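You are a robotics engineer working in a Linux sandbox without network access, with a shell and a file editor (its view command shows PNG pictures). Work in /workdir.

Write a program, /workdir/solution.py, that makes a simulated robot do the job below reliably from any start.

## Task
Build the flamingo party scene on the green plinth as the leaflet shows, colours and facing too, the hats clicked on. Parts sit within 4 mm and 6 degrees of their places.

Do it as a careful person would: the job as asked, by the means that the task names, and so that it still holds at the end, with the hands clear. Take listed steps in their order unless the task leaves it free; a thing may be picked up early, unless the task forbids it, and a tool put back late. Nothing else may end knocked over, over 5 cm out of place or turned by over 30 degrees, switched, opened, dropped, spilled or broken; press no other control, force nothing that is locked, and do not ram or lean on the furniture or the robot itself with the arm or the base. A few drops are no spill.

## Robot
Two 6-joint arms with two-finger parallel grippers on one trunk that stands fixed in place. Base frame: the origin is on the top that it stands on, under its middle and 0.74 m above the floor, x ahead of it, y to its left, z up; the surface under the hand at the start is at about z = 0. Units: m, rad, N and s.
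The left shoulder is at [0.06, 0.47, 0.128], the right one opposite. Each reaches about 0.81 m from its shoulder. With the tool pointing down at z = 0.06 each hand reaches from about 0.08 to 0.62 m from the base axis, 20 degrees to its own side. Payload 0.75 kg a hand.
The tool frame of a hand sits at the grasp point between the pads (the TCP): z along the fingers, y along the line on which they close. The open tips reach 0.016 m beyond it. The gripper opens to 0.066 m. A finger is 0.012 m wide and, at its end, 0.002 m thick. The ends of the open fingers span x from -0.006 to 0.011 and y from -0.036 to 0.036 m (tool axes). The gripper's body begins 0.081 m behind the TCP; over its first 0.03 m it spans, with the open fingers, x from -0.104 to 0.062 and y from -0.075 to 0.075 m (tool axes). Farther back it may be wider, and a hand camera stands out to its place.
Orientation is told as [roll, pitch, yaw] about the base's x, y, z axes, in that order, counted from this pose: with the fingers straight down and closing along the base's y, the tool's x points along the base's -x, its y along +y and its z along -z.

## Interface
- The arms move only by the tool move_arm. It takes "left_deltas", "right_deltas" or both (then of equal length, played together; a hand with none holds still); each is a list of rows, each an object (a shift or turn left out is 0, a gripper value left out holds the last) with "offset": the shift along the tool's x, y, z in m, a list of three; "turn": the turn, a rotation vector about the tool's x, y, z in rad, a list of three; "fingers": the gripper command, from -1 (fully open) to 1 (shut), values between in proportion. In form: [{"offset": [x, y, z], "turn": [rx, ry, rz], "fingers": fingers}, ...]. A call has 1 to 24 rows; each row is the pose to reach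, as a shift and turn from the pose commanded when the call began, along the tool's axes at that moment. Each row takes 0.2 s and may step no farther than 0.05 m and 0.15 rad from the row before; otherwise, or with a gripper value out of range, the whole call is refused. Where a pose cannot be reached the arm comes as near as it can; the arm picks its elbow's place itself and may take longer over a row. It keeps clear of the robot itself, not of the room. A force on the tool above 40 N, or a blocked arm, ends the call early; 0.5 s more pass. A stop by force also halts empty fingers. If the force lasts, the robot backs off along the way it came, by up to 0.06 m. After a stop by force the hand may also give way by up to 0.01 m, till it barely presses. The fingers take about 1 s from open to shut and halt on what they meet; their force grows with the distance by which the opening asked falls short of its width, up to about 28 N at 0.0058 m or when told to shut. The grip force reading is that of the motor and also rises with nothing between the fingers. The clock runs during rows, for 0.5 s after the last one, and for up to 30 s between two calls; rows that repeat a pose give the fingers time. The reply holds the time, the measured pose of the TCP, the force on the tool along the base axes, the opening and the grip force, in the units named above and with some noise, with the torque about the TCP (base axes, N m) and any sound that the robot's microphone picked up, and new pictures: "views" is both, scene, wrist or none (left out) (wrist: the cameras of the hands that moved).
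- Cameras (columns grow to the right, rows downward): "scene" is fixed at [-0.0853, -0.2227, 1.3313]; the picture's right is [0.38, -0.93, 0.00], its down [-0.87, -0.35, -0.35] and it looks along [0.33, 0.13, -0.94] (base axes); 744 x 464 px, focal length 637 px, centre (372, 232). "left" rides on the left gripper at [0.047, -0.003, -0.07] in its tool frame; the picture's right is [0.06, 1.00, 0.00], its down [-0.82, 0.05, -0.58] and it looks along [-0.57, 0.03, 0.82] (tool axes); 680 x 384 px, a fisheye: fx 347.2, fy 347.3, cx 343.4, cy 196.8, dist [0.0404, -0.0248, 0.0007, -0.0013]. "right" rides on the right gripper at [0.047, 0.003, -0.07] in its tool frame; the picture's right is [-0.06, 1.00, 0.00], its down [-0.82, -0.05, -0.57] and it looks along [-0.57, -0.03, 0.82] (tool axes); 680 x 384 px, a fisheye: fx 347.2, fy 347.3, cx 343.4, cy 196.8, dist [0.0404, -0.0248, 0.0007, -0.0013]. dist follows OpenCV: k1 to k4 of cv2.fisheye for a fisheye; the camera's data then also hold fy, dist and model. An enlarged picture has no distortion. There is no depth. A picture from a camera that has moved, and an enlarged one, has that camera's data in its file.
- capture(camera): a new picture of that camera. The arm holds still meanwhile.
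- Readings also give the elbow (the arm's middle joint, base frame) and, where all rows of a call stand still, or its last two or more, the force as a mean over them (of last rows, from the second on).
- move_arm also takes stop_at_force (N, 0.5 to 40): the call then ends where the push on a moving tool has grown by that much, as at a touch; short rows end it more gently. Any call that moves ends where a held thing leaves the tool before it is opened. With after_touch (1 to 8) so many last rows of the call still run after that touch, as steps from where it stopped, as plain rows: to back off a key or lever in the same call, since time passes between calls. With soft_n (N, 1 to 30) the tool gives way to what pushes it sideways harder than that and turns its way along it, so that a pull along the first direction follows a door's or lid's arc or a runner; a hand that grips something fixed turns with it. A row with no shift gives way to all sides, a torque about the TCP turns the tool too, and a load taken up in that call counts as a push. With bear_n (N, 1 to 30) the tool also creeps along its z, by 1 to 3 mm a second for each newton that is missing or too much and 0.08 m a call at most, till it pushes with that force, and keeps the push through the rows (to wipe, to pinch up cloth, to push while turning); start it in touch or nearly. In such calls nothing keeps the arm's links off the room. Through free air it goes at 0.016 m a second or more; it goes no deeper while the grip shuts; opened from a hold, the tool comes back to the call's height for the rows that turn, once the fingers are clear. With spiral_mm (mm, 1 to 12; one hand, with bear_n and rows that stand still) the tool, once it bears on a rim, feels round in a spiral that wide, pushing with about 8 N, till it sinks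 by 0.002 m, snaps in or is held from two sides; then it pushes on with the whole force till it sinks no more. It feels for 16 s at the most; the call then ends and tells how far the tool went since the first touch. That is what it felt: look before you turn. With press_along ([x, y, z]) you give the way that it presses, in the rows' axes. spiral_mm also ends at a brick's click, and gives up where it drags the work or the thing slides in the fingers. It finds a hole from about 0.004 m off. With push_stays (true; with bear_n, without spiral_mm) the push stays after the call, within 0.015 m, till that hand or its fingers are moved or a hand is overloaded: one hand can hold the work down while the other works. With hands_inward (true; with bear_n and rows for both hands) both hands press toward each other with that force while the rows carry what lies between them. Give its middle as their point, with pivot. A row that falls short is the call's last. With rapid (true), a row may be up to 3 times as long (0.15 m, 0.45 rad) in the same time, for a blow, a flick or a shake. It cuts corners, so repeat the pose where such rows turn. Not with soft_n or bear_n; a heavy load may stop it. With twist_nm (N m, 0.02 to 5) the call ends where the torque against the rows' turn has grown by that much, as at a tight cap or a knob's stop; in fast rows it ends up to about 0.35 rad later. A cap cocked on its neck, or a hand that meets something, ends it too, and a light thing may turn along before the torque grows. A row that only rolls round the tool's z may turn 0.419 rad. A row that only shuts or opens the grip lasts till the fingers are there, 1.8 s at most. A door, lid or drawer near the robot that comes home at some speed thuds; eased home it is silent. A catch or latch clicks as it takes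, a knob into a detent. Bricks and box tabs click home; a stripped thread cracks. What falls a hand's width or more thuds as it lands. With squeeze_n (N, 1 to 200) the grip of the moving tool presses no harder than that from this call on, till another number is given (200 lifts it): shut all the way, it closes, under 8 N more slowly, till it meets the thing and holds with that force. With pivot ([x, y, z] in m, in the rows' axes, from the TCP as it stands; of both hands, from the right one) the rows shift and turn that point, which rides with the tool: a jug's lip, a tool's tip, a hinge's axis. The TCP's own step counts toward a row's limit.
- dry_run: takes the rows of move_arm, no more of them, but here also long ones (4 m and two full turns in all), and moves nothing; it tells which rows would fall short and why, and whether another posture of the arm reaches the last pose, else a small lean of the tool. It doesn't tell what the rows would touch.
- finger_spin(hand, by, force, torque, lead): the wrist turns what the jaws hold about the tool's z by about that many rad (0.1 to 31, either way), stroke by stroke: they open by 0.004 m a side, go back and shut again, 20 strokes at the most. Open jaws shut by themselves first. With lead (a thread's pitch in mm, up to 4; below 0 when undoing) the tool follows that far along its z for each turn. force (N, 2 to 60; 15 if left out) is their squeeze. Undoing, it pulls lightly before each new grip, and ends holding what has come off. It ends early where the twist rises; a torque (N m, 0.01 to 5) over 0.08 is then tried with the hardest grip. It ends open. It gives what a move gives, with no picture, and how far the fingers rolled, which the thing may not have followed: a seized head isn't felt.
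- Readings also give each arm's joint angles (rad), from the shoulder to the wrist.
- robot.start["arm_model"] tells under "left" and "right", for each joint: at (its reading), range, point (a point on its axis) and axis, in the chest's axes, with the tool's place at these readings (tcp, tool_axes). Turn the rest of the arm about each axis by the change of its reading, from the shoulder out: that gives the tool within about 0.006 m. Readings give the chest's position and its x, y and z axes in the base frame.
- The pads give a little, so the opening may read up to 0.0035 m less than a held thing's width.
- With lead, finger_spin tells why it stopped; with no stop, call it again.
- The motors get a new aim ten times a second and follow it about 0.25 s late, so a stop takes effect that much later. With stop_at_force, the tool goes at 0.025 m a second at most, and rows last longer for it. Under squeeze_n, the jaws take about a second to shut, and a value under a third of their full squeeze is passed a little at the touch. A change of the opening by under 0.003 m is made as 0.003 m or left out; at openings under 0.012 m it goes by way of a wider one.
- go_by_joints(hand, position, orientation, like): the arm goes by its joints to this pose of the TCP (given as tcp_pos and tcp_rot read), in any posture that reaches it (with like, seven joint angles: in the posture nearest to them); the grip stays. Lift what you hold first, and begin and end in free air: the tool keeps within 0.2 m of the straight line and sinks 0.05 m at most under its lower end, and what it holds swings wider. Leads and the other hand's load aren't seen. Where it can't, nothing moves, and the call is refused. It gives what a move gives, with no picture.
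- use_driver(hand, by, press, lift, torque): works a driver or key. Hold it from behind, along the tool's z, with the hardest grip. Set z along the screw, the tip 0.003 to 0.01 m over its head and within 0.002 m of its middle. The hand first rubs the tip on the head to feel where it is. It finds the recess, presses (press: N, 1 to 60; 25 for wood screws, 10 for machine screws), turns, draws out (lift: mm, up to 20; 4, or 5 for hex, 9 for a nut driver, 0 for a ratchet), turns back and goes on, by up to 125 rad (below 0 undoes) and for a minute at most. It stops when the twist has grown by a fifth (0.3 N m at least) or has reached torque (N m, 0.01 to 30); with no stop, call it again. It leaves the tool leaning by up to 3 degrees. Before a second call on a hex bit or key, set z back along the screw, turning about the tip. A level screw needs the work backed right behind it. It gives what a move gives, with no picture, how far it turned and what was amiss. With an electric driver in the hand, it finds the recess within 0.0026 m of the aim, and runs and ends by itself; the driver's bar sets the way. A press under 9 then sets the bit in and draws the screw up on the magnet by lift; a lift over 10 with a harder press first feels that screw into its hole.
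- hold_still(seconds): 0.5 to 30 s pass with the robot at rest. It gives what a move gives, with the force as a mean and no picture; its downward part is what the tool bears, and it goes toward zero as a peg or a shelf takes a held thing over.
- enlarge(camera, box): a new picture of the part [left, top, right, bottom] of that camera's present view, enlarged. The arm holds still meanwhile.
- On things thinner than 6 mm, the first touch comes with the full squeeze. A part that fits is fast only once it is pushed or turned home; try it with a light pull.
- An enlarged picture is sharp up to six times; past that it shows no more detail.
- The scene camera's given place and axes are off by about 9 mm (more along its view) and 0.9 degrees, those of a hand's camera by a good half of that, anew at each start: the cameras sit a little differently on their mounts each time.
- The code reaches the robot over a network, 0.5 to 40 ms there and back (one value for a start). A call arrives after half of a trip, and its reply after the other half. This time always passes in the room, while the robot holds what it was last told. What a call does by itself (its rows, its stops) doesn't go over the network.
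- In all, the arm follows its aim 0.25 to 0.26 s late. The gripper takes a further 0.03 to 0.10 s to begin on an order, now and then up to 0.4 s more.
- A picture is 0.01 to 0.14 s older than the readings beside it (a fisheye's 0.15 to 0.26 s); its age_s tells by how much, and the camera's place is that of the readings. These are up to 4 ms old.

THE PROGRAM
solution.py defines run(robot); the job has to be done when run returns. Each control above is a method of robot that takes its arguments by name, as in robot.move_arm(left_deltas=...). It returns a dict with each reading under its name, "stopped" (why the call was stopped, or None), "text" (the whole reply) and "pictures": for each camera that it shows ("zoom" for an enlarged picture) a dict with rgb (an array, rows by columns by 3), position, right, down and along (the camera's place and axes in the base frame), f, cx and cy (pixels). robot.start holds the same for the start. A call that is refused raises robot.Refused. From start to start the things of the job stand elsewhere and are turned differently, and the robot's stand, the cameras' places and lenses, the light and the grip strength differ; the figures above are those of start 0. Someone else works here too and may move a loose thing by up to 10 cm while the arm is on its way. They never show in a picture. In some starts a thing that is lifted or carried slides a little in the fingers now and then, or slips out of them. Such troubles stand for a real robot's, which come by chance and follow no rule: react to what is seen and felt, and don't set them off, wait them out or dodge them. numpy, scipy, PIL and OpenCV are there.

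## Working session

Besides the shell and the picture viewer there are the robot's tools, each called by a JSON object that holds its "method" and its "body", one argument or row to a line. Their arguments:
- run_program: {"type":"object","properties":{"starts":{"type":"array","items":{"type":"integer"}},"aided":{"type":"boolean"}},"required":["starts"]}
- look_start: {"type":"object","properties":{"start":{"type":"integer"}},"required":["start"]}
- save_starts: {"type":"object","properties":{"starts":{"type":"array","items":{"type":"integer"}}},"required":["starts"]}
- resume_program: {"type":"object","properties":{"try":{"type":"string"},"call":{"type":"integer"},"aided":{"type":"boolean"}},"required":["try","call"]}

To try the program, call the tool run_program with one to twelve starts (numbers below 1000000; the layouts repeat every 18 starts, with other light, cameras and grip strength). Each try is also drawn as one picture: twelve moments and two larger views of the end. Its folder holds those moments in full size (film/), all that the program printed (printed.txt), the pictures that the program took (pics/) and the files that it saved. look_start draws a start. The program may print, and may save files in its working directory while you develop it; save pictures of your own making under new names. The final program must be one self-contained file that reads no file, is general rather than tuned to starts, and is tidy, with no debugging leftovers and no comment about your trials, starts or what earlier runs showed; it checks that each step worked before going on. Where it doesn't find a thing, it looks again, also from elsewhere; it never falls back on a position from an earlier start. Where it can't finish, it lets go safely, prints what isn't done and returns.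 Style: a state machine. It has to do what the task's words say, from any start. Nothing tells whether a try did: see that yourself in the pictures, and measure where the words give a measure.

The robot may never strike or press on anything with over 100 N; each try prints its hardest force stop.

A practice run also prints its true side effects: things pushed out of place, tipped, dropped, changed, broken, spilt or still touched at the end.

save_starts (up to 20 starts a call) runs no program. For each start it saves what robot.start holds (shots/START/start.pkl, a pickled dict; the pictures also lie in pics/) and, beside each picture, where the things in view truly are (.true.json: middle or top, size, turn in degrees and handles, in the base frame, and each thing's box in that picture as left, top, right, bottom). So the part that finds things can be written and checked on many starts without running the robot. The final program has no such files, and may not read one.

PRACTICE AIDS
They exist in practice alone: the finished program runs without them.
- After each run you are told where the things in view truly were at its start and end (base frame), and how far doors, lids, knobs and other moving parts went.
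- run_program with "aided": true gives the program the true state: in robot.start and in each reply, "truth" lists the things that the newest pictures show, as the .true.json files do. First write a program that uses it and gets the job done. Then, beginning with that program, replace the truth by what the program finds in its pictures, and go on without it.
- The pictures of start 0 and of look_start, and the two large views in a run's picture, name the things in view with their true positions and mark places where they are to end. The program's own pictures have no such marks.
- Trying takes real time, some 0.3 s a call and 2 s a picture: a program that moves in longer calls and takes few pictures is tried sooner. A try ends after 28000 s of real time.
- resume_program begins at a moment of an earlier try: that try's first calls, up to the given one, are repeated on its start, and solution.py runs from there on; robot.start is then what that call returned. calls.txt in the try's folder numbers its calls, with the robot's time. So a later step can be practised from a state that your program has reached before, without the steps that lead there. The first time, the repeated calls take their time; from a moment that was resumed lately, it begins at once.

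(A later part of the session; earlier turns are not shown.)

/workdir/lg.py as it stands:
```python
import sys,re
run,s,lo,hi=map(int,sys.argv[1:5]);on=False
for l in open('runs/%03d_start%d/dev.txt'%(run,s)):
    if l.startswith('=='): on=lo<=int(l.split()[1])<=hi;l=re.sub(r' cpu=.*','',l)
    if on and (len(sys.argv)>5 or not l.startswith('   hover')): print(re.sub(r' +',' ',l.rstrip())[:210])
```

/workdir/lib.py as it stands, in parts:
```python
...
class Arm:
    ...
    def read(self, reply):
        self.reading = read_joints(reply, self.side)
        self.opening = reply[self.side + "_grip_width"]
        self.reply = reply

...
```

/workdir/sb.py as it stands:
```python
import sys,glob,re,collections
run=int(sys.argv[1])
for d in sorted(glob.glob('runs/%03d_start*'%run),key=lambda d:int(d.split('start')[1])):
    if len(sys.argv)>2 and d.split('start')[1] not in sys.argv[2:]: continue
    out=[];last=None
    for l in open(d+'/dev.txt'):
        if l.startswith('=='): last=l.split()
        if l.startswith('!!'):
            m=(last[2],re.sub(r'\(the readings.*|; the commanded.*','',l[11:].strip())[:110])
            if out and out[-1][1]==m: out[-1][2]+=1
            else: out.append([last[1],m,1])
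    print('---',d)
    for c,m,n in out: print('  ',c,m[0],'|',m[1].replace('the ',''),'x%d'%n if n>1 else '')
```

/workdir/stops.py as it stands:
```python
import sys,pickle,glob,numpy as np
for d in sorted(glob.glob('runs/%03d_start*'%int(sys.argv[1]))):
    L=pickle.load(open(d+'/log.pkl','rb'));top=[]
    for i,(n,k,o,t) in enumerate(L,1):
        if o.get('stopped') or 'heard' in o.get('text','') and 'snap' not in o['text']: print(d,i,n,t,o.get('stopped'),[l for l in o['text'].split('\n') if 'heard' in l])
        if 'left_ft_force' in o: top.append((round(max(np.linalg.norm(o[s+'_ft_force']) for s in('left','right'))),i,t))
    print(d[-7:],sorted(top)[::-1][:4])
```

{"method": "run_program", "body": {
  "starts": [36,37,38,39,40,41,42,43,44,45,46,47]
}}

```text
start 36: the program ran to its end; ended at 1555 s after 844 calls; force stops 0; side effects: none; picture: runs/027_start36/film.png
truly, at the start (base frame, m): flamingo figure middle [0.427, 0.23, 0.067], turned -90.0 degrees; flamingo figure middle [0.427, 0.15, 0.061], turned -90.0 degrees; balloon bunch middle [0.377, 0.23, 0.03], turned -90.0 degrees; balloon bunch middle [0.377, 0.15, 0.03], turned -90.0 degrees; balloon bunch middle [0.327, 0.19, 0.03], turned -90.0 degrees; backdrop middle [0.477, 0.19, 0.091], turned -90.0 degrees; tall balloon middle [0.427, -0.346, 0.065], turned -90.0 degrees; tall balloon middle [0.467, -0.224, 0.065], turned -90.0 degrees; short balloon middle [0.394, -0.36, 0.026], turned -59.0 degrees; short balloon middle [0.484, -0.373, 0.011], turned 122.0 degrees; tall balloon middle [0.466, -0.304, 0.065], turned -90.0 degrees; tall balloon middle [0.428, -0.264, 0.065], turned -90.0 degrees; short balloon middle [0.315, -0.21, 0.013], turned 158.0 degrees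; short balloon middle [0.433, -0.148, 0.013], turned -61.0 degrees; toy present middle [0.239, -0.387, 0.014], turned 92.0 degrees; toy present middle [0.234, -0.215, 0.02], turned 71.0 degrees
truly, at the end (base frame, m): flamingo figure middle [0.321, -0.008, 0.071], turned -90.0 degrees; flamingo figure middle [0.321, -0.078, 0.065], turned 89.0 degrees; balloon bunch middle [0.264, 0.018, 0.034], turned -90.0 degrees; balloon bunch middle [0.291, -0.044, 0.034], turned -91.0 degrees; balloon bunch middle [0.263, -0.106, 0.034], turned -90.0 degrees; backdrop middle [0.355, -0.044, 0.095], turned -90.0 degrees; tall balloon middle [0.351, 0.039, 0.069], turned -82.0 degrees; tall balloon middle [0.332, 0.065, 0.069], turned -16.0 degrees; short balloon middle [0.308, 0.038, 0.049], turned 16.0 degrees; short balloon middle [0.286, 0.066, 0.049], turned 106.0 degrees; tall balloon middle [0.35, -0.13, 0.069], turned -76.0 degrees; tall balloon middle [0.333, -0.156, 0.069], turned -61.0 degrees; short balloon middle [0.306, -0.127, 0.049], turned 45.0 degrees; short balloon middle [0.281, -0.155, 0.049], turned 105.0 degrees; toy present middle [0.263, -0.026, 0.026], turned 180.0 degrees; toy present middle [0.263, -0.061, 0.026], turned 89.0 degrees
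The scene is built.

start 37: the program ran to its end; ended at 1305 s after 699 calls; force stops 0; side effects: none; picture: runs/027_start37/film.png
truly, at the start (base frame, m): flamingo figure middle [0.427, 0.23, 0.067], turned -90.0 degrees; flamingo figure middle [0.427, 0.15, 0.061], turned -90.0 degrees; balloon bunch middle [0.377, 0.23, 0.03], turned -90.0 degrees; balloon bunch middle [0.377, 0.15, 0.03], turned -90.0 degrees; balloon bunch middle [0.327, 0.19, 0.03], turned -90.0 degrees; backdrop middle [0.477, 0.19, 0.091], turned -90.0 degrees; tall balloon middle [0.427, -0.346, 0.065], turned -90.0 degrees; tall balloon middle [0.468, -0.223, 0.065], turned -90.0 degrees; short balloon middle [0.421, -0.385, 0.007], turned 81.0 degrees; short balloon middle [0.33, -0.305, 0.027], turned -51.0 degrees; tall balloon middle [0.466, -0.304, 0.065], turned -90.0 degrees; tall balloon middle [0.428, -0.264, 0.065], turned -90.0 degrees; short balloon middle [0.424, -0.17, 0.013], turned 35.0 degrees; short balloon middle [0.514, -0.083, 0.011], turned -119.0 degrees; toy present middle [0.214, -0.357, 0.02], turned -32.0 degrees; toy present middle [0.289, -0.194, 0.02], turned -26.0 degrees
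truly, at the end (base frame, m): flamingo figure middle [0.321, -0.009, 0.071], turned -90.0 degrees; flamingo figure middle [0.321, -0.079, 0.065], turned 90.0 degrees; balloon bunch middle [0.264, 0.018, 0.034], turned -91.0 degrees; balloon bunch middle [0.291, -0.045, 0.034], turned -91.0 degrees; balloon bunch middle [0.262, -0.107, 0.034], turned -91.0 degrees; backdrop middle [0.355, -0.045, 0.095], turned -91.0 degrees; tall balloon middle [0.351, 0.04, 0.069], turned -60.0 degrees; tall balloon middle [0.332, 0.064, 0.069], turned -34.0 degrees; short balloon middle [0.308, 0.037, 0.049], turned -180.0 degrees; short balloon middle [0.285, 0.064, 0.049], turned -86.0 degrees; tall balloon middle [0.349, -0.131, 0.069], turned -76.0 degrees; tall balloon middle [0.332, -0.158, 0.069], turned -61.0 degrees; short balloon middle [0.305, -0.129, 0.049], turned 105.0 degrees; short balloon middle [0.28, -0.153, 0.049], turned 80.0 degrees; toy present middle [0.263, -0.028, 0.026], turned 0.0 degrees; toy present middle [0.263, -0.062, 0.026], turned -1.0 degrees
The scene is built.

start 38: the program ran to its end; ended at 1379 s after 744 calls; force stops 0; side effects: none; picture: runs/027_start38/film.png
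truly, at the start (base frame, m): flamingo figure middle [0.427, 0.23, 0.067], turned -90.0 degrees; flamingo figure middle [0.427, 0.15, 0.061], turned -90.0 degrees; balloon bunch middle [0.377, 0.23, 0.03], turned -90.0 degrees; balloon bunch middle [0.377, 0.15, 0.03], turned -90.0 degrees; balloon bunch middle [0.327, 0.19, 0.03], turned -90.0 degrees; backdrop middle [0.477, 0.19, 0.091], turned -90.0 degrees; tall balloon middle [0.427, -0.346, 0.065], turned -90.0 degrees; tall balloon middle [0.468, -0.223, 0.065], turned -90.0 degrees; short balloon middle [0.519, -0.308, 0.009], turned 18.0 degrees; short balloon middle [0.371, -0.415, 0.007], turned -83.0 degrees; tall balloon middle [0.466, -0.304, 0.065], turned -90.0 degrees; tall balloon middle [0.428, -0.264, 0.065], turned -90.0 degrees; short balloon middle [0.444, -0.118, 0.013], turned 137.0 degrees; short balloon middle [0.49, 0.005, 0.013], turned -26.0 degrees; toy present middle [0.302, -0.318, 0.02], turned -111.0 degrees; toy present middle [0.115, -0.157, 0.014], turned 80.0 degrees
truly, at the end (base frame, m): flamingo figure middle [0.319, -0.008, 0.071], turned -90.0 degrees; flamingo figure middle [0.321, -0.078, 0.065], turned 90.0 degrees; balloon bunch middle [0.264, 0.018, 0.034], turned -91.0 degrees; balloon bunch middle [0.292, -0.044, 0.034], turned -90.0 degrees; balloon bunch middle [0.263, -0.106, 0.034], turned -90.0 degrees; backdrop middle [0.353, -0.045, 0.095], turned -90.0 degrees; tall balloon middle [0.354, 0.037, 0.069], turned -103.0 degrees; tall balloon middle [0.332, 0.064, 0.069], turned -136.0 degrees; short balloon middle [0.306, 0.039, 0.049], turned -169.0 degrees; short balloon middle [0.286, 0.066, 0.049], turned -7.0 degrees; tall balloon middle [0.356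, -0.13, 0.069], turned -75.0 degrees; tall balloon middle [0.33, -0.16, 0.069], turned -75.0 degrees; short balloon middle [0.305, -0.127, 0.049], turned 72.0 degrees; short balloon middle [0.281, -0.156, 0.049], turned -166.0 degrees; toy present middle [0.263, -0.028, 0.026], turned 90.0 degrees; toy present middle [0.263, -0.062, 0.026], turned 89.0 degrees
The scene is built.

start 39: the program ran to its end; ended at 1343 s after 702 calls; force stops 0; side effects: none; picture: runs/027_start39/film.png
truly, at the start (base frame, m): flamingo figure middle [0.427, 0.23, 0.067], turned -90.0 degrees; flamingo figure middle [0.427, 0.15, 0.061], turned -90.0 degrees; balloon bunch middle [0.377, 0.23, 0.03], turned -90.0 degrees; balloon bunch middle [0.377, 0.15, 0.03], turned -90.0 degrees; balloon bunch middle [0.327, 0.19, 0.03], turned -90.0 degrees; backdrop middle [0.477, 0.19, 0.091], turned -90.0 degrees; tall balloon middle [0.427, -0.346, 0.065], turned -90.0 degrees; tall balloon middle [0.468, -0.223, 0.065], turned -90.0 degrees; short balloon middle [0.523, -0.395, 0.007], turned 104.0 degrees; short balloon middle [0.35, -0.385, 0.007], turned -79.0 degrees; tall balloon middle [0.466, -0.304, 0.065], turned -90.0 degrees; tall balloon middle [0.428, -0.264, 0.065], turned -90.0 degrees; short balloon middle [0.465, -0.065, 0.013], turned -32.0 degrees; short balloon middle [0.407, -0.149, 0.013], turned -29.0 degrees; toy present middle [0.261, -0.391, 0.008], turned -4.0 degrees; toy present middle [0.185, -0.173, 0.014], turned 91.0 degrees
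truly, at the end (base frame, m): flamingo figure middle [0.321, -0.008, 0.071], turned -90.0 degrees; flamingo figure middle [0.321, -0.079, 0.065], turned 90.0 degrees; balloon bunch middle [0.265, 0.017, 0.034], turned -91.0 degrees; balloon bunch middle [0.294, -0.045, 0.034], turned -90.0 degrees; balloon bunch middle [0.266, -0.106, 0.034], turned -90.0 degrees; backdrop middle [0.357, -0.044, 0.095], turned -90.0 degrees; tall balloon middle [0.353, 0.04, 0.069], turned -103.0 degrees; tall balloon middle [0.333, 0.065, 0.069], turned -34.0 degrees; short balloon middle [0.31, 0.036, 0.049], turned -176.0 degrees; short balloon middle [0.287, 0.065, 0.049], turned 123.0 degrees; tall balloon middle [0.354, -0.132, 0.069], turned -75.0 degrees; tall balloon middle [0.331, -0.156, 0.069], turned -75.0 degrees; short balloon middle [0.31, -0.125, 0.049], turned 172.0 degrees; short balloon middle [0.284, -0.156, 0.049], turned -148.0 degrees; toy present middle [0.265, -0.028, 0.026], turned 89.0 degrees; toy present middle [0.265, -0.061, 0.026], turned 90.0 degrees
The scene is built.

start 40: the program ran to its end; ended at 1540 s after 830 calls; force stops 0; side effects: none; picture: runs/027_start40/film.png
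truly, at the start (base frame, m): flamingo figure middle [0.427, 0.23, 0.067], turned -90.0 degrees; flamingo figure middle [0.427, 0.15, 0.061], turned -90.0 degrees; balloon bunch middle [0.377, 0.23, 0.03], turned -90.0 degrees; balloon bunch middle [0.377, 0.15, 0.03], turned -90.0 degrees; balloon bunch middle [0.327, 0.19, 0.03], turned -90.0 degrees; backdrop middle [0.477, 0.19, 0.091], turned -90.0 degrees; tall balloon middle [0.427, -0.346, 0.065], turned -90.0 degrees; tall balloon middle [0.468, -0.223, 0.065], turned -90.0 degrees; short balloon middle [0.5, -0.369, 0.009], turned -31.0 degrees; short balloon middle [0.34, -0.377, 0.01], turned 72.0 degrees; tall balloon middle [0.466, -0.304, 0.065], turned -90.0 degrees; tall balloon middle [0.428, -0.264, 0.065], turned -90.0 degrees; short balloon middle [0.321, -0.234, 0.023], turned 136.0 degrees; short balloon middle [0.416, 0.024, 0.013], turned -128.0 degrees; toy present middle [0.221, -0.329, 0.02], turned 26.0 degrees; toy present middle [0.221, -0.2, 0.02], turned -114.0 degrees
truly, at the end (base frame, m): flamingo figure middle [0.321, -0.011, 0.071], turned -91.0 degrees; flamingo figure middle [0.321, -0.08, 0.065], turned 90.0 degrees; balloon bunch middle [0.263, 0.015, 0.034], turned -90.0 degrees; balloon bunch middle [0.291, -0.047, 0.034], turned -91.0 degrees; balloon bunch middle [0.262, -0.108, 0.034], turned -90.0 degrees; backdrop middle [0.357, -0.047, 0.095], turned -90.0 degrees; tall balloon middle [0.356, 0.035, 0.068], turned -59.0 degrees; tall balloon middle [0.331, 0.068, 0.069], turned -139.0 degrees; short balloon middle [0.309, 0.036, 0.049], turned 62.0 degrees; short balloon middle [0.285, 0.065, 0.049], turned 115.0 degrees; tall balloon middle [0.353, -0.135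, 0.069], turned -75.0 degrees; tall balloon middle [0.331, -0.162, 0.069], turned -75.0 degrees; short balloon middle [0.308, -0.13, 0.049], turned 100.0 degrees; short balloon middle [0.284, -0.157, 0.049], turned 71.0 degrees; toy present middle [0.263, -0.03, 0.026], turned 90.0 degrees; toy present middle [0.263, -0.064, 0.026], turned -90.0 degrees
The scene is built.

start 41: the program ran to its end; ended at 1275 s after 692 calls; force stops 0; side effects: none; picture: runs/027_start41/film.png
truly, at the start (base frame, m): flamingo figure middle [0.427, 0.23, 0.067], turned -90.0 degrees; flamingo figure middle [0.427, 0.15, 0.061], turned -90.0 degrees; balloon bunch middle [0.377, 0.23, 0.03], turned -90.0 degrees; balloon bunch middle [0.377, 0.15, 0.03], turned -90.0 degrees; balloon bunch middle [0.327, 0.19, 0.03], turned -90.0 degrees; backdrop middle [0.477, 0.19, 0.091], turned -90.0 degrees; tall balloon middle [0.427, -0.346, 0.065], turned -90.0 degrees; tall balloon middle [0.468, -0.223, 0.065], turned -90.0 degrees; short balloon middle [0.505, -0.356, 0.012], turned 177.0 degrees; short balloon middle [0.302, -0.266, 0.013], turned 164.0 degrees; tall balloon middle [0.466, -0.304, 0.065], turned -90.0 degrees; tall balloon middle [0.428, -0.264, 0.065], turned -90.0 degrees; short balloon middle [0.342, -0.265, 0.045], turned -90.0 degrees; short balloon middle [0.46, 0.026, 0.013], turned -59.0 degrees; toy present middle [0.291, -0.408, 0.014], turned 65.0 degrees; toy present middle [0.282, -0.195, 0.02], turned -124.0 degrees
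truly, at the end (base frame, m): flamingo figure middle [0.324, -0.009, 0.071], turned -90.0 degrees; flamingo figure middle [0.324, -0.078, 0.065], turned 90.0 degrees; balloon bunch middle [0.266, 0.017, 0.034], turned -90.0 degrees; balloon bunch middle [0.294, -0.045, 0.034], turned -90.0 degrees; balloon bunch middle [0.266, -0.107, 0.034], turned -90.0 degrees; backdrop middle [0.358, -0.045, 0.095], turned -90.0 degrees; tall balloon middle [0.353, 0.039, 0.069], turned -59.0 degrees; tall balloon middle [0.334, 0.064, 0.069], turned -15.0 degrees; short balloon middle [0.311, 0.039, 0.049], turned -15.0 degrees; short balloon middle [0.284, 0.064, 0.049], turned 75.0 degrees; tall balloon middle [0.353, -0.13, 0.069], turned -75.0 degrees; tall balloon middle [0.333, -0.155, 0.069], turned -60.0 degrees; short balloon middle [0.309, -0.127, 0.049], turned -60.0 degrees; short balloon middle [0.287, -0.155, 0.049], turned 100.0 degrees; toy present middle [0.265, -0.028, 0.026], turned -180.0 degrees; toy present middle [0.265, -0.062, 0.026], turned -90.0 degrees
The scene is built.

start 42: the program ran to its end; ended at 1300 s after 706 calls; force stops 0; side effects: none; picture: runs/027_start42/film.png
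truly, at the start (base frame, m): flamingo figure middle [0.427, 0.23, 0.067], turned -90.0 degrees; flamingo figure middle [0.427, 0.15, 0.061], turned -90.0 degrees; balloon bunch middle [0.377, 0.23, 0.03], turned -90.0 degrees; balloon bunch middle [0.377, 0.15, 0.03], turned -90.0 degrees; balloon bunch middle [0.327, 0.19, 0.03], turned -90.0 degrees; backdrop middle [0.477, 0.19, 0.091], turned -90.0 degrees; tall balloon middle [0.427, -0.346, 0.065], turned -90.0 degrees; short balloon middle [0.354, -0.31, 0.029], turned -162.0 degrees; short balloon middle [0.301, -0.26, 0.013], turned -30.0 degrees; tall balloon middle [0.466, -0.304, 0.065], turned -90.0 degrees; tall balloon middle [0.428, -0.264, 0.065], turned -90.0 degrees; short balloon middle [0.489, 0.006, 0.013], turned -155.0 degrees; short balloon middle [0.438, -0.09, 0.013], turned 80.0 degrees; toy present middle [0.202, -0.386, 0.014], turned -46.0 degrees; toy present middle [0.133, -0.163, 0.014], turned -53.0 degrees; party hat middle [0.235, 0.285, 0.011], turned 96.0 degrees
truly, at the end (base frame, m): flamingo figure middle [0.324, -0.01, 0.071], turned -91.0 degrees; flamingo figure middle [0.326, -0.08, 0.065], turned 90.0 degrees; balloon bunch middle [0.266, 0.017, 0.034], turned -90.0 degrees; balloon bunch middle [0.294, -0.046, 0.034], turned -90.0 degrees; balloon bunch middle [0.265, -0.108, 0.034], turned -90.0 degrees; backdrop middle [0.356, -0.045, 0.095], turned -90.0 degrees; tall balloon middle [0.356, 0.037, 0.069], turned -60.0 degrees; tall balloon middle [0.333, 0.064, 0.069], turned 6.0 degrees; short balloon middle [0.31, 0.035, 0.049], turned -72.0 degrees; short balloon middle [0.285, 0.063, 0.049], turned 109.0 degrees; tall balloon middle [0.356, -0.134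, 0.069], turned -75.0 degrees; tall balloon middle [0.333, -0.16, 0.069], turned -72.0 degrees; short balloon middle [0.309, -0.128, 0.049], turned 72.0 degrees; short balloon middle [0.285, -0.156, 0.049], turned 94.0 degrees; toy present middle [0.266, -0.029, 0.026], turned 0.0 degrees; toy present middle [0.266, -0.062, 0.026], turned -1.0 degrees
The scene is built.

start 43: the program ran to its end; ended at 1298 s after 696 calls; force stops 0; side effects: none; picture: runs/027_start43/film.png
truly, at the start (base frame, m): flamingo figure middle [0.427, 0.23, 0.067], turned -90.0 degrees; flamingo figure middle [0.427, 0.15, 0.061], turned -90.0 degrees; balloon bunch middle [0.377, 0.23, 0.03], turned -90.0 degrees; balloon bunch middle [0.377, 0.15, 0.03], turned -90.0 degrees; balloon bunch middle [0.327, 0.19, 0.03], turned -90.0 degrees; backdrop middle [0.477, 0.19, 0.091], turned -90.0 degrees; tall balloon middle [0.426, -0.346, 0.065], turned -90.0 degrees; tall balloon middle [0.468, -0.224, 0.065], turned -90.0 degrees; short balloon middle [0.501, -0.381, 0.009], turned -33.0 degrees; short balloon middle [0.344, -0.387, 0.007], turned 91.0 degrees; tall balloon middle [0.466, -0.304, 0.065], turned -90.0 degrees; tall balloon middle [0.427, -0.264, 0.065], turned -90.0 degrees; short balloon middle [0.48, -0.147, 0.013], turned 33.0 degrees; short balloon middle [0.426, 0.025, 0.013], turned -13.0 degrees; toy present middle [0.209, -0.384, 0.014], turned -31.0 degrees; toy present middle [0.181, -0.223, 0.008], turned 93.0 degrees
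truly, at the end (base frame, m): flamingo figure middle [0.32, -0.008, 0.071], turned -90.0 degrees; flamingo figure middle [0.322, -0.078, 0.065], turned 90.0 degrees; balloon bunch middle [0.264, 0.018, 0.034], turned -90.0 degrees; balloon bunch middle [0.292, -0.044, 0.034], turned -90.0 degrees; balloon bunch middle [0.264, -0.105, 0.034], turned -90.0 degrees; backdrop middle [0.356, -0.044, 0.095], turned -90.0 degrees; tall balloon middle [0.354, 0.039, 0.069], turned -59.0 degrees; tall balloon middle [0.331, 0.066, 0.069], turned 3.0 degrees; short balloon middle [0.31, 0.037, 0.049], turned 175.0 degrees; short balloon middle [0.283, 0.064, 0.049], turned 105.0 degrees; tall balloon middle [0.354, -0.132, 0.069], turned -45.0 degrees; tall balloon middle [0.333, -0.159, 0.069], turned -76.0 degrees; short balloon middle [0.308, -0.126, 0.049], turned -161.0 degrees; short balloon middle [0.285, -0.154, 0.049], turned 99.0 degrees; toy present middle [0.264, -0.027, 0.026], turned 0.0 degrees; toy present middle [0.264, -0.061, 0.026], turned -90.0 degrees
The scene is built.

start 44: the program ran to its end; ended at 1316 s after 712 calls; force stops 0; side effects: none; picture: runs/027_start44/film.png
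truly, at the start (base frame, m): flamingo figure middle [0.427, 0.23, 0.067], turned -90.0 degrees; flamingo figure middle [0.427, 0.15, 0.061], turned -90.0 degrees; balloon bunch middle [0.377, 0.23, 0.03], turned -90.0 degrees; balloon bunch middle [0.377, 0.15, 0.03], turned -90.0 degrees; balloon bunch middle [0.327, 0.19, 0.03], turned -90.0 degrees; backdrop middle [0.477, 0.19, 0.091], turned -90.0 degrees; tall balloon middle [0.427, -0.346, 0.065], turned -90.0 degrees; tall balloon middle [0.468, -0.223, 0.065], turned -90.0 degrees; short balloon middle [0.301, -0.271, 0.013], turned 14.0 degrees; short balloon middle [0.322, -0.372, 0.011], turned -114.0 degrees; tall balloon middle [0.466, -0.304, 0.065], turned -90.0 degrees; tall balloon middle [0.428, -0.264, 0.065], turned -90.0 degrees; short balloon middle [0.466, 0.063, 0.013], turned -49.0 degrees; short balloon middle [0.466, -0.026, 0.013], turned 45.0 degrees; toy present middle [0.183, -0.381, 0.008], turned -31.0 degrees; toy present middle [0.17, -0.225, 0.014], turned -123.0 degrees
truly, at the end (base frame, m): flamingo figure middle [0.324, -0.008, 0.071], turned -90.0 degrees; flamingo figure middle [0.326, -0.077, 0.065], turned 90.0 degrees; balloon bunch middle [0.266, 0.018, 0.034], turned -90.0 degrees; balloon bunch middle [0.294, -0.044, 0.034], turned -90.0 degrees; balloon bunch middle [0.265, -0.106, 0.034], turned -90.0 degrees; backdrop middle [0.359, -0.044, 0.095], turned -90.0 degrees; tall balloon middle [0.359, 0.041, 0.069], turned -102.0 degrees; tall balloon middle [0.331, 0.069, 0.069], turned -106.0 degrees; short balloon middle [0.31, 0.038, 0.049], turned -163.0 degrees; short balloon middle [0.286, 0.066, 0.049], turned 113.0 degrees; tall balloon middle [0.356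, -0.126, 0.069], turned -75.0 degrees; tall balloon middle [0.334, -0.159, 0.069], turned -75.0 degrees; short balloon middle [0.308, -0.128, 0.049], turned -159.0 degrees; short balloon middle [0.285, -0.154, 0.049], turned 90.0 degrees; toy present middle [0.265, -0.027, 0.026], turned 179.0 degrees; toy present middle [0.266, -0.061, 0.026], turned -91.0 degrees
The scene is built.

start 45: the program ran to its end; ended at 1317 s after 689 calls; force stops 0; side effects: none; picture: runs/027_start45/film.png
truly, at the start (base frame, m): flamingo figure middle [0.427, 0.23, 0.067], turned -90.0 degrees; flamingo figure middle [0.427, 0.15, 0.061], turned -90.0 degrees; balloon bunch middle [0.377, 0.23, 0.03], turned -90.0 degrees; balloon bunch middle [0.377, 0.15, 0.03], turned -90.0 degrees; balloon bunch middle [0.327, 0.19, 0.03], turned -90.0 degrees; backdrop middle [0.477, 0.19, 0.091], turned -90.0 degrees; tall balloon middle [0.427, -0.346, 0.065], turned -90.0 degrees; tall balloon middle [0.468, -0.223, 0.065], turned -90.0 degrees; short balloon middle [0.321, -0.365, 0.012], turned -134.0 degrees; short balloon middle [0.52, -0.365, 0.011], turned -155.0 degrees; tall balloon middle [0.466, -0.304, 0.065], turned -90.0 degrees; tall balloon middle [0.428, -0.264, 0.065], turned -90.0 degrees; short balloon middle [0.499, 0.007, 0.011], turned 82.0 degrees; short balloon middle [0.432, -0.137, 0.013], turned 35.0 degrees; toy present middle [0.229, -0.414, 0.014], turned 161.0 degrees; toy present middle [0.216, -0.181, 0.02], turned 28.0 degrees
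truly, at the end (base frame, m): flamingo figure middle [0.322, -0.009, 0.071], turned -90.0 degrees; flamingo figure middle [0.323, -0.079, 0.065], turned 90.0 degrees; balloon bunch middle [0.265, 0.018, 0.034], turned -91.0 degrees; balloon bunch middle [0.293, -0.044, 0.034], turned -90.0 degrees; balloon bunch middle [0.265, -0.107, 0.034], turned -90.0 degrees; backdrop middle [0.355, -0.045, 0.095], turned -90.0 degrees; tall balloon middle [0.355, 0.038, 0.069], turned -59.0 degrees; tall balloon middle [0.334, 0.07, 0.069], turned -13.0 degrees; short balloon middle [0.308, 0.036, 0.049], turned -160.0 degrees; short balloon middle [0.284, 0.065, 0.049], turned 110.0 degrees; tall balloon middle [0.352, -0.13, 0.069], turned -75.0 degrees; tall balloon middle [0.332, -0.155, 0.069], turned -60.0 degrees; short balloon middle [0.31, -0.125, 0.049], turned -15.0 degrees; short balloon middle [0.285, -0.155, 0.049], turned 82.0 degrees; toy present middle [0.265, -0.028, 0.026], turned -90.0 degrees; toy present middle [0.264, -0.061, 0.026], turned 179.0 degrees
The scene is built.

start 46: the program ran to its end; ended at 1385 s after 731 calls; force stops 0; side effects: none; picture: runs/027_start46/film.png
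truly, at the start (base frame, m): flamingo figure middle [0.427, 0.23, 0.067], turned -90.0 degrees; flamingo figure middle [0.427, 0.15, 0.061], turned -90.0 degrees; balloon bunch middle [0.377, 0.23, 0.03], turned -90.0 degrees; balloon bunch middle [0.377, 0.15, 0.03], turned -90.0 degrees; balloon bunch middle [0.327, 0.19, 0.03], turned -90.0 degrees; backdrop middle [0.477, 0.19, 0.091], turned -90.0 degrees; tall balloon middle [0.426, -0.346, 0.065], turned -90.0 degrees; tall balloon middle [0.468, -0.224, 0.065], turned -90.0 degrees; short balloon middle [0.507, -0.32, 0.012], turned -159.0 degrees; short balloon middle [0.308, -0.369, 0.009], turned 25.0 degrees; tall balloon middle [0.466, -0.304, 0.065], turned -90.0 degrees; tall balloon middle [0.427, -0.264, 0.065], turned -90.0 degrees; short balloon middle [0.461, -0.157, 0.013], turned 80.0 degrees; short balloon middle [0.477, 0.069, 0.013], turned -137.0 degrees; toy present middle [0.253, -0.363, 0.02], turned 104.0 degrees; toy present middle [0.24, -0.27, 0.02], turned -49.0 degrees
truly, at the end (base frame, m): flamingo figure middle [0.323, -0.01, 0.071], turned -90.0 degrees; flamingo figure middle [0.321, -0.08, 0.065], turned 90.0 degrees; balloon bunch middle [0.265, 0.016, 0.034], turned -90.0 degrees; balloon bunch middle [0.292, -0.045, 0.034], turned -90.0 degrees; balloon bunch middle [0.264, -0.108, 0.034], turned -90.0 degrees; backdrop middle [0.358, -0.047, 0.095], turned -90.0 degrees; tall balloon middle [0.354, 0.037, 0.069], turned -58.0 degrees; tall balloon middle [0.333, 0.064, 0.069], turned 0.0 degrees; short balloon middle [0.308, 0.035, 0.049], turned -169.0 degrees; short balloon middle [0.283, 0.065, 0.049], turned 159.0 degrees; tall balloon middle [0.351, -0.131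, 0.069], turned -75.0 degrees; tall balloon middle [0.33, -0.158, 0.069], turned -60.0 degrees; short balloon middle [0.308, -0.126, 0.049], turned 113.0 degrees; short balloon middle [0.282, -0.157, 0.049], turned 131.0 degrees; toy present middle [0.264, -0.029, 0.026], turned -180.0 degrees; toy present middle [0.264, -0.063, 0.026], turned -1.0 degrees
The scene is built.

start 47: the program ran to its end; ended at 1374 s after 732 calls; force stops 0; side effects: none; picture: runs/027_start47/film.png
truly, at the start (base frame, m): flamingo figure middle [0.427, 0.23, 0.067], turned -90.0 degrees; flamingo figure middle [0.427, 0.15, 0.061], turned -90.0 degrees; balloon bunch middle [0.377, 0.23, 0.03], turned -90.0 degrees; balloon bunch middle [0.377, 0.15, 0.03], turned -90.0 degrees; balloon bunch middle [0.327, 0.19, 0.03], turned -90.0 degrees; backdrop middle [0.477, 0.19, 0.091], turned -90.0 degrees; tall balloon middle [0.427, -0.346, 0.065], turned -90.0 degrees; tall balloon middle [0.468, -0.223, 0.065], turned -90.0 degrees; short balloon middle [0.382, -0.305, 0.045], turned -90.0 degrees; short balloon middle [0.487, -0.413, 0.007], turned 83.0 degrees; tall balloon middle [0.466, -0.304, 0.065], turned -90.0 degrees; tall balloon middle [0.428, -0.264, 0.065], turned -90.0 degrees; short balloon middle [0.455, -0.122, 0.013], turned 49.0 degrees; short balloon middle [0.336, -0.205, 0.024], turned 84.0 degrees; toy present middle [0.226, -0.327, 0.02], turned 25.0 degrees; toy present middle [0.229, -0.204, 0.02], turned 37.0 degrees
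truly, at the end (base frame, m): flamingo figure middle [0.323, -0.008, 0.071], turned -90.0 degrees; flamingo figure middle [0.323, -0.078, 0.065], turned 90.0 degrees; balloon bunch middle [0.265, 0.018, 0.034], turned -90.0 degrees; balloon bunch middle [0.293, -0.044, 0.034], turned -90.0 degrees; balloon bunch middle [0.264, -0.106, 0.034], turned -90.0 degrees; backdrop middle [0.358, -0.044, 0.095], turned -90.0 degrees; tall balloon middle [0.357, 0.038, 0.069], turned -59.0 degrees; tall balloon middle [0.331, 0.068, 0.069], turned -90.0 degrees; short balloon middle [0.309, 0.038, 0.049], turned -61.0 degrees; short balloon middle [0.285, 0.066, 0.049], turned -92.0 degrees; tall balloon middle [0.354, -0.126, 0.069], turned -76.0 degrees; tall balloon middle [0.332, -0.153, 0.069], turned -75.0 degrees; short balloon middle [0.308, -0.126, 0.049], turned 75.0 degrees; short balloon middle [0.283, -0.152, 0.049], turned -104.0 degrees; toy present middle [0.264, -0.027, 0.026], turned 90.0 degrees; toy present middle [0.265, -0.061, 0.026], turned 89.0 degrees
The scene is built.
```

```bash
cd /workdir && export OMP_NUM_THREADS=1 OPENBLAS_NUM_THREADS=1
python3 sb.py 27; cat > insp.py <<'E'
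import re,glob,sys,numpy as np
from scipy.spatial.transform import Rotation as R
np.set_printoptions(precision=1,suppress=True,linewidth=200)
out={}
for f in sorted(glob.glob('runs/%03d_*/dev.txt'%int(sys.argv[1]))):
    last={};txt=open(f).read()
    for l in txt.split('\n'):
        m=re.match(r'inspect (.*) ([\d.]+) \[(.*)\]',l)
        if not m: continue
        v=np.array(m[3].split(),float);z=R.from_rotvec(v[3:]/1000).as_matrix()[:,2]
        kind=m[1].split(' ',1)[1];h={'tall balloon':56.5,'short balloon':37,'backdrop':83,'flamingo':57,'hat':15,'bunch':22,'present':14}[kind]
        mid=v[:3]+h*z-[0,0,h]
        last[m[1]]=kind,(np.hypot(*mid[:2]),np.degrees(np.arccos(z[2])),float(m[2]),mid[2])
    for k,v in last.values(): out.setdefault(k,[]).append(v)
    print(f[9:16],'snaps',txt.count('heard: snap'),'inspects',txt.count(' inspect None'),end=' | ')
print()
for k,v in out.items():
    v=np.array(v);v=v[v[:,0].argsort()];print(k,len(v),'top mid',v[-8:,0],'max deg %.1f min score %.2f z %.1f..%.1f'%(v[:,1].max(),v[:,2].min(),v[:,3].min(),v[:,3].max()))
E
python3 insp.py 27; python3 stops.py 27 | cut -c1-90
```

```text
--- runs/027_start36
   271 measure | seat of purple bunch was not seen from two sides 
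   482 insert | orange flamingo did not find its way in 
   499 measure | orange flamingo has moved in fingers 
   536 insert | pink flamingo did not find its way in 
   668 release | purple tall balloon was not seen in its seat 
   706 release | yellow tall balloon was not seen in its seat 
   802 insert | pale backdrop did not find its way in 
--- runs/027_start37
   182 insert | yellow bunch did not find its way in 
--- runs/027_start38
   70 locate | teal present is not where it was 
   228 insert | purple bunch did not find its way in 
--- runs/027_start39
--- runs/027_start40
   120 insert | blue present did not find its way in 
   283 insert | pink short balloon stuck on its way in 
   299 measure | pink short balloon has moved in fingers 
   476 insert | pink flamingo did not find its way in 
   760 release | pink tall balloon was not seen in its seat x2
--- runs/027_start41
--- runs/027_start42
   165 insert | pink bunch did not find its way in 
   215 insert | yellow bunch did not find its way in 
   412 measure | orange flamingo has moved in fingers 
   421 insert | orange flamingo did not find its way in 
   580 insert | yellow tall balloon did not find its way in 
--- runs/027_start43
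   125 insert | blue present did not find its way in 
   447 insert | pink flamingo did not find its way in 
   575 measure | yellow tall balloon has moved in fingers 
--- runs/027_start44
   243 insert | purple bunch did not find its way in 
--- runs/027_start45
   107 approach | blue present is no longer where it was 
   113 locate | blue present is not where it was 
--- runs/027_start46
--- runs/027_start47
   178 insert | yellow bunch did not find its way in 
   433 insert | pink flamingo did not find its way in 
   629 insert | orange tall balloon did not find its way in 
start36 snaps 2 inspects 1 | start37 snaps 2 inspects 1 | start38 snaps 2 inspects 1 | start39 snaps 2 inspects 1 | start40 snaps 2 inspects 3 | start41 snaps 2 inspects 1 | start42 snaps 2 inspects 1 | start43 snaps 2 inspects 1 | start44 snaps 2 inspects 1 | start45 snaps 2 inspects 1 | start46 snaps 2 inspects 1 | start47 snaps 2 inspects 1 | 
present 24 top mid [0.9 0.9 0.9 0.9 1.  1.  1.2 1.3] max deg 4.6 min score 0.48 z 0.4..0.9
bunch 36 top mid [0.7 0.7 0.7 0.7 0.7 0.8 0.8 0.8] max deg 1.4 min score 0.75 z 0.4..1.2
short balloon 48 top mid [2.2 2.3 2.4 2.4 2.6 2.9 2.9 3.4] max deg 5.3 min score 0.71 z 0.1..4.0
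flamingo 24 top mid [1.1 2.  2.1 2.3 2.3 2.4 2.4 2.4] max deg 2.8 min score 0.69 z 0.1..0.7
hat 24 top mid [0.2 0.2 0.2 0.2 0.2 0.2 0.2 0.2] max deg 1.0 min score 0.77 z -0.3..0.0
tall balloon 48 top mid [3.1 3.2 3.2 3.2 3.2 3.3 3.5 3.5] max deg 4.0 min score 0.00 z 0.4..2.2
backdrop 12 top mid [0.8 1.1 1.3 1.7 1.8 1.9 2.1 2.5] max deg 1.9 min score 0.76 z 0.1..0.6
start36 [(26, 474, 'grasp'), (24, 713, 'recover'), (24, 475, 'grasp'), (24, 375, 'measure'
start37 [(25, 394, 'approach'), (24, 399, 'carry'), (24, 396, 'grasp'), (24, 393, 'approac
start38 [(25, 692, 'measure'), (24, 406, 'grasp'), (24, 374, 'approach'), (23, 408, 'grasp
start39 [(23, 558, 'carry'), (23, 397, 'insert'), (22, 381, 'approach'), (21, 571, 'lean')
start40 [(23, 705, 'measure'), (23, 482, 'measure'), (22, 621, 'insert'), (21, 675, 'measu
start41 [(25, 400, 'grasp'), (25, 395, 'approach'), (22, 534, 'carry'), (22, 335, 'approac
start42 [(27, 574, 'carry'), (26, 594, 'insert'), (26, 587, 'carry'), (26, 408, 'grasp')]
start43 [(27, 580, 'carry'), (25, 593, 'lean'), (25, 574, 'carry'), (25, 408, 'approach')]
start44 [(26, 403, 'grasp'), (25, 404, 'grasp'), (24, 573, 'carry'), (24, 405, 'grasp')]
start45 [(22, 590, 'release'), (22, 431, 'insert'), (22, 417, 'grasp'), (22, 415, 'approac
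start46 [(26, 373, 'grasp'), (26, 322, 'measure'), (25, 368, 'locate'), (24, 665, 'measure
start47 [(27, 395, 'grasp'), (26, 287, 'grasp'), (26, 285, 'grasp'), (25, 397, 'grasp')]
```

```bash
cd /workdir && python3 lg.py 27 40 750 840 | cut -c1-130 | grep -v "inspect \(teal\|blue\|pink bunch\|yellow bunch\|purple bunch\|.* hat\|.*flamingo\|pale\)"; grep -H "inspect.*short" runs/027_*/dev.txt | awk '{gsub(/\[/,"");if ($8>2) print}' | cut -c1-140
```

```text
== 754 plan pink tall balloon t=1394
grip right [ 1.95 1.13 88.7 ] [ 0.15 0.09 -0.98] 27.5 1.486 False
== 754 approach pink tall balloon t=1394
approach 0.727 0.868 [-0.06 0.87 0.33]
== 757 grasp pink tall balloon t=1401
grasp error [ 1.76 0.77 -0.41 -3.39 0.8 -2.96]
width 0.019 32.6
== 759 lean pink tall balloon t=1404
lean [ 4.66 -6.48 96.7 ] [-14.59 -48. -2.51]
lean [ 0.55 -5.38 96.67] [-3.32 -5.71 -0.3 ]
== 760 release pink tall balloon t=1406
sits pink tall balloon 0.0 [-0. 0. -0. -0. 0. -0.]
!! SETBACK the pink tall balloon was not seen in its seat
== 764 recover pink tall balloon t=1410
== 767 choose pink tall balloon t=1413
== 767 locate pink tall balloon t=1413
found pink tall balloon 0.715 [ 334.84 -167.42 115.19] [ 0.05 -0.07 1. ]
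== 773 choose pink tall balloon t=1425
== 773 inspect None t=1425
inspect pink short balloon 0.768 [ -0.25 -0.36 1.12 -18.59 52.19 261.24]
inspect yellow short balloon 0.826 [ -0.5 0.15 0.88 21.18 60.69 -262.16]
inspect orange short balloon 0.812 [ -0.26 -0.28 1.09 -55.36 42.12 -261.18]
inspect purple short balloon 0.769 [ -0.16 -0.47 0.79 -7.43 50.66 -524.24]
inspect purple tall balloon 0.0 [-1.27 0.46 2.44 47.51 51.83 6.39]
inspect yellow tall balloon 0.88 [ 0.37 -0. 0.86 -41.49 -31.08 -782.82]
inspect orange tall balloon 0.908 [ 0.75 -0.05 0.68 57.64 -13.13 268.25]
inspect pink tall balloon 0.822 [ 0.29 -0.09 0.67 59.96 38.16 6.89]
== 784 choose None t=1446
== 784 locate purple tall balloon t=1446
found purple tall balloon 0.772 [358.35 32.37 115.59] [ 0.05 -0.05 1. ]
== 789 choose purple tall balloon t=1458
== 789 locate pink tall balloon t=1458
found pink tall balloon 0.724 [ 334.64 -167.41 115.13] [ 0.04 -0.06 1. ]
== 794 plan pink tall balloon t=1469
grip right [ 0. 0. 88.5] [ 0. 0. -1.] 27.5 1.612 False
== 794 approach pink tall balloon t=1469
approach 0.785 0.877 [-0.2 1.37 0.52]
== 797 grasp pink tall balloon t=1476
grasp error [ 0.03 -0.03 -1.79 0.15 -1.29 0.48]
width 0.019 33.4
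== 799 lean pink tall balloon t=1480
lean [ 2.79 -5.92 96.62] [ -8.87 -28.8 -1.51]
lean [-0.35 -5.13 96.72] [-0.63 3.58 0.19]
== 800 release pink tall balloon t=1481
sits pink tall balloon 0.0 [ 0. -0. 0. -0. 0. -0.]
!! SETBACK the pink tall balloon was not seen in its seat
== 804 recover pink tall balloon t=1485
== 807 choose pink tall balloon t=1489
== 807 locate pink tall balloon t=1489
found pink tall balloon 0.739 [ 331.45 -167.17 115.08] [ 0.02 -0.07 1. ]
== 813 choose pink tall balloon t=1501
== 813 inspect None t=1501
inspect pink short balloon 0.824 [ -0.18 -0.32 1.17 -18.58 49.43 261.27]
inspect yellow short balloon 0.866 [ -0.49 0.03 1.14 16.12 56.5 -262.06]
inspect orange short balloon 0.797 [ -0.38 -0.38 1.12 -57.58 42.94 -261.15]
inspect purple short balloon 0.766 [ -0.04 -0.64 0.87 -11.27 45.68 -524.14]
inspect purple tall balloon 0.0 [-1.65 0.22 2.3 45.55 51.21 6.86]
inspect yellow tall balloon 0.885 [ 0.37 0.05 0.93 -40.28 -32.21 -782.78]
inspect orange tall balloon 0.882 [ 0.46 0.14 0.79 57.51 -12.45 268.27]
inspect pink tall balloon 0.814 [-0.29 0.25 0.87 60.6 11.88 6.06]
== 824 choose None t=1522
== 824 locate purple tall balloon t=1522
found purple tall balloon 0.821 [358.54 32.08 115.63] [ 0.04 -0.05 1. ]
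== 829 choose purple tall balloon t=1535
== 829 finish None t=1535
END setbacks 4.0
runs/027_start38/dev.txt:inspect orange short balloon 0.764  -0.95   0.06   3.97   5.49  30.21 262.07]
runs/027_start46/dev.txt:inspect orange short balloon 0.752  -1.19  -0.93   4.1  -50.3  -51.26 261.82]
```

```bash
cd /workdir && python3 lg.py 27 36 655 715 | cut -c1-130 | grep  "lean\|sits\|found\|SETBACK\|push"; python3 lg.py 27 40 270 312 | cut -c1-130 | grep -v "^== .* \(recover\|carry\)"; python3 lg.py 27 38 64 90 | cut -c1-130
```

```text
 push 9.1 0.0 [ -0.16 -1.21 -10.07 -7.1 2.69 -3.06] [5.9, 11.5, -0.9] []
 push 14.0 1 [ 0.17 0.21 -13.25 0.59 -1.66 0.07] [4.8, 9.6, 7.5] []
== 667 lean purple tall balloon t=1236
lean [ 0. 0.15 95.25] [-50.76 -0.05 0. ]
lean [ 0.39 4.46 95.09] [-5.45 -4.08 0.21]
sits purple tall balloon 0.913 [ 0.19 -5.41 1.67 -26.94 -48.95 -0.19]
!! SETBACK the purple tall balloon was not seen in its seat
found purple tall balloon 0.643 [347.32 40.6 115.27] [-0.05 -0.01 1. ]
found yellow tall balloon 0.805 [ 469.4 -218.65 111.58] [0.05 0.05 1. ]
 push 9.1 0.0 [ 0.22 0.31 -10.28 -0.73 6.77 1.35] [11.3, 15.1, 0.9] []
 push 14.0 1 [ 0.31 0.55 -12.99 -1.01 0.86 1.06] [9.5, 12.6, 4.5] []
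== 705 lean yellow tall balloon t=1309
lean [-0.53 0.56 95.51] [-46.53 5.56 -0.29]
lean [-0.33 4.8 96.32] [-2.56 3.4 -0.18]
sits yellow tall balloon 0.78 [-6.29 -0.09 0.31 25.67 15.59 0.03]
!! SETBACK the yellow tall balloon was not seen in its seat
found yellow tall balloon 0.76 [330.29 63.5 114.86] [ 0. -0.06 1. ]
== 271 plan pink short balloon t=485
grip right [ 4.6 -0. 58.64] [ 0.77 -0. -0.64] 27.5 3.968 False
== 271 approach pink short balloon t=485
approach 0.709 0.897 [-0.77 0.04 0.01]
== 274 grasp pink short balloon t=490
grasp error [ 2.05 0.5 -0.21 1.18 0.92 -5.26]
width 0.019 32.9
== 279 measure pink short balloon t=503
in hand [ 0.95 -0.18 -0.6 14.23 -4.79 0.01] 0.848 0 plinth [313.62 -46.47] 1.003
== 283 insert pink short balloon t=511
 touch [ 0.36 0.13 -1.61] [-0.47 -0.2 -0.94] [1.8, 3.7, 5.8]
 push 4.5 3 [-3.74 -1.26 -8.58 2.37 8.37 -2.62] [0.5, -2.5, 2.9] []
 push 9.1 0.0 [-4.61 0.14 -8.78 8.93 -0.82 -5.81] [3.3, 11.3, 0.8] []
 push 14.0 1 [-3.91 0.56 -9.22 6.34 -7.52 3.42] [0.6, 3.4, 8.8] []
 push 14.0 4 [-4.08 0.18 -9.54 5.21 -5.86 3.16] [1.2, -5.8, 7.7] []
 push 14.0 7 [-4.08 0.2 -9.96 6.09 -4.33 2.15] [-0.4, -4.6, 12.2] []
sits pink short balloon 0.736 [ -1.5 -1.63 4.61 -40.66 -22.36 0.01]
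!! SETBACK the pink short balloon stuck on its way in
== 299 measure pink short balloon t=534
in hand [ 4.37 0. 0.13 5.08 -70.24 0.07] 0.836 0 plinth [313.17 -47.46] 4.637
!! SETBACK the pink short balloon has moved in the fingers
== 304 measure pink short balloon t=542
in hand [-0.19 0.18 -0.01 -2.53 1.6 -0. ] 0.852 0 plinth [313.09 -47.3 ] 3.199
== 308 insert pink short balloon t=548
 touch [ 0.74 -0.12 0.3 ] [ 0.63 0.03 -3.58] [-0.6, -6.4, 0.8]
 push 9.1 0.0 [-0.49 0.29 -9.63 1.97 2.71 2.41] [0.8, 5.2, 4.2] []
 push 14.0 1 [ -0.38 -0.03 -13.02 5.2 -0.45 -1.26] [-0.1, 2.1, 4.7] []
== 70 choose None t=84
== 70 locate teal present t=84
!! SETBACK the teal present is not where it was
== 76 recover teal present t=128
== 76 choose teal present t=128
== 76 search teal present t=128
found teal present 0.69 [ 260.22 -287.62 20.01] [-0.01 -0.01 1. ]
== 80 choose teal present t=134
== 80 locate teal present t=134
found teal present 0.795 [ 260.67 -287.48 20.63] [-0. -0. 1.]
== 85 plan teal present t=144
grip right [ 0. 0.78 17.57] [ 0. 0.17 -0.98] 23.0 4.118 False
== 85 approach teal present t=144
approach 0.76 0.863 [-0.17 -0.1 -0.53]
== 88 grasp teal present t=148
grasp error [ 0.87 0.35 -0.62 -6.11 6.77 0.5 ]
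width 0.015 32.9
```

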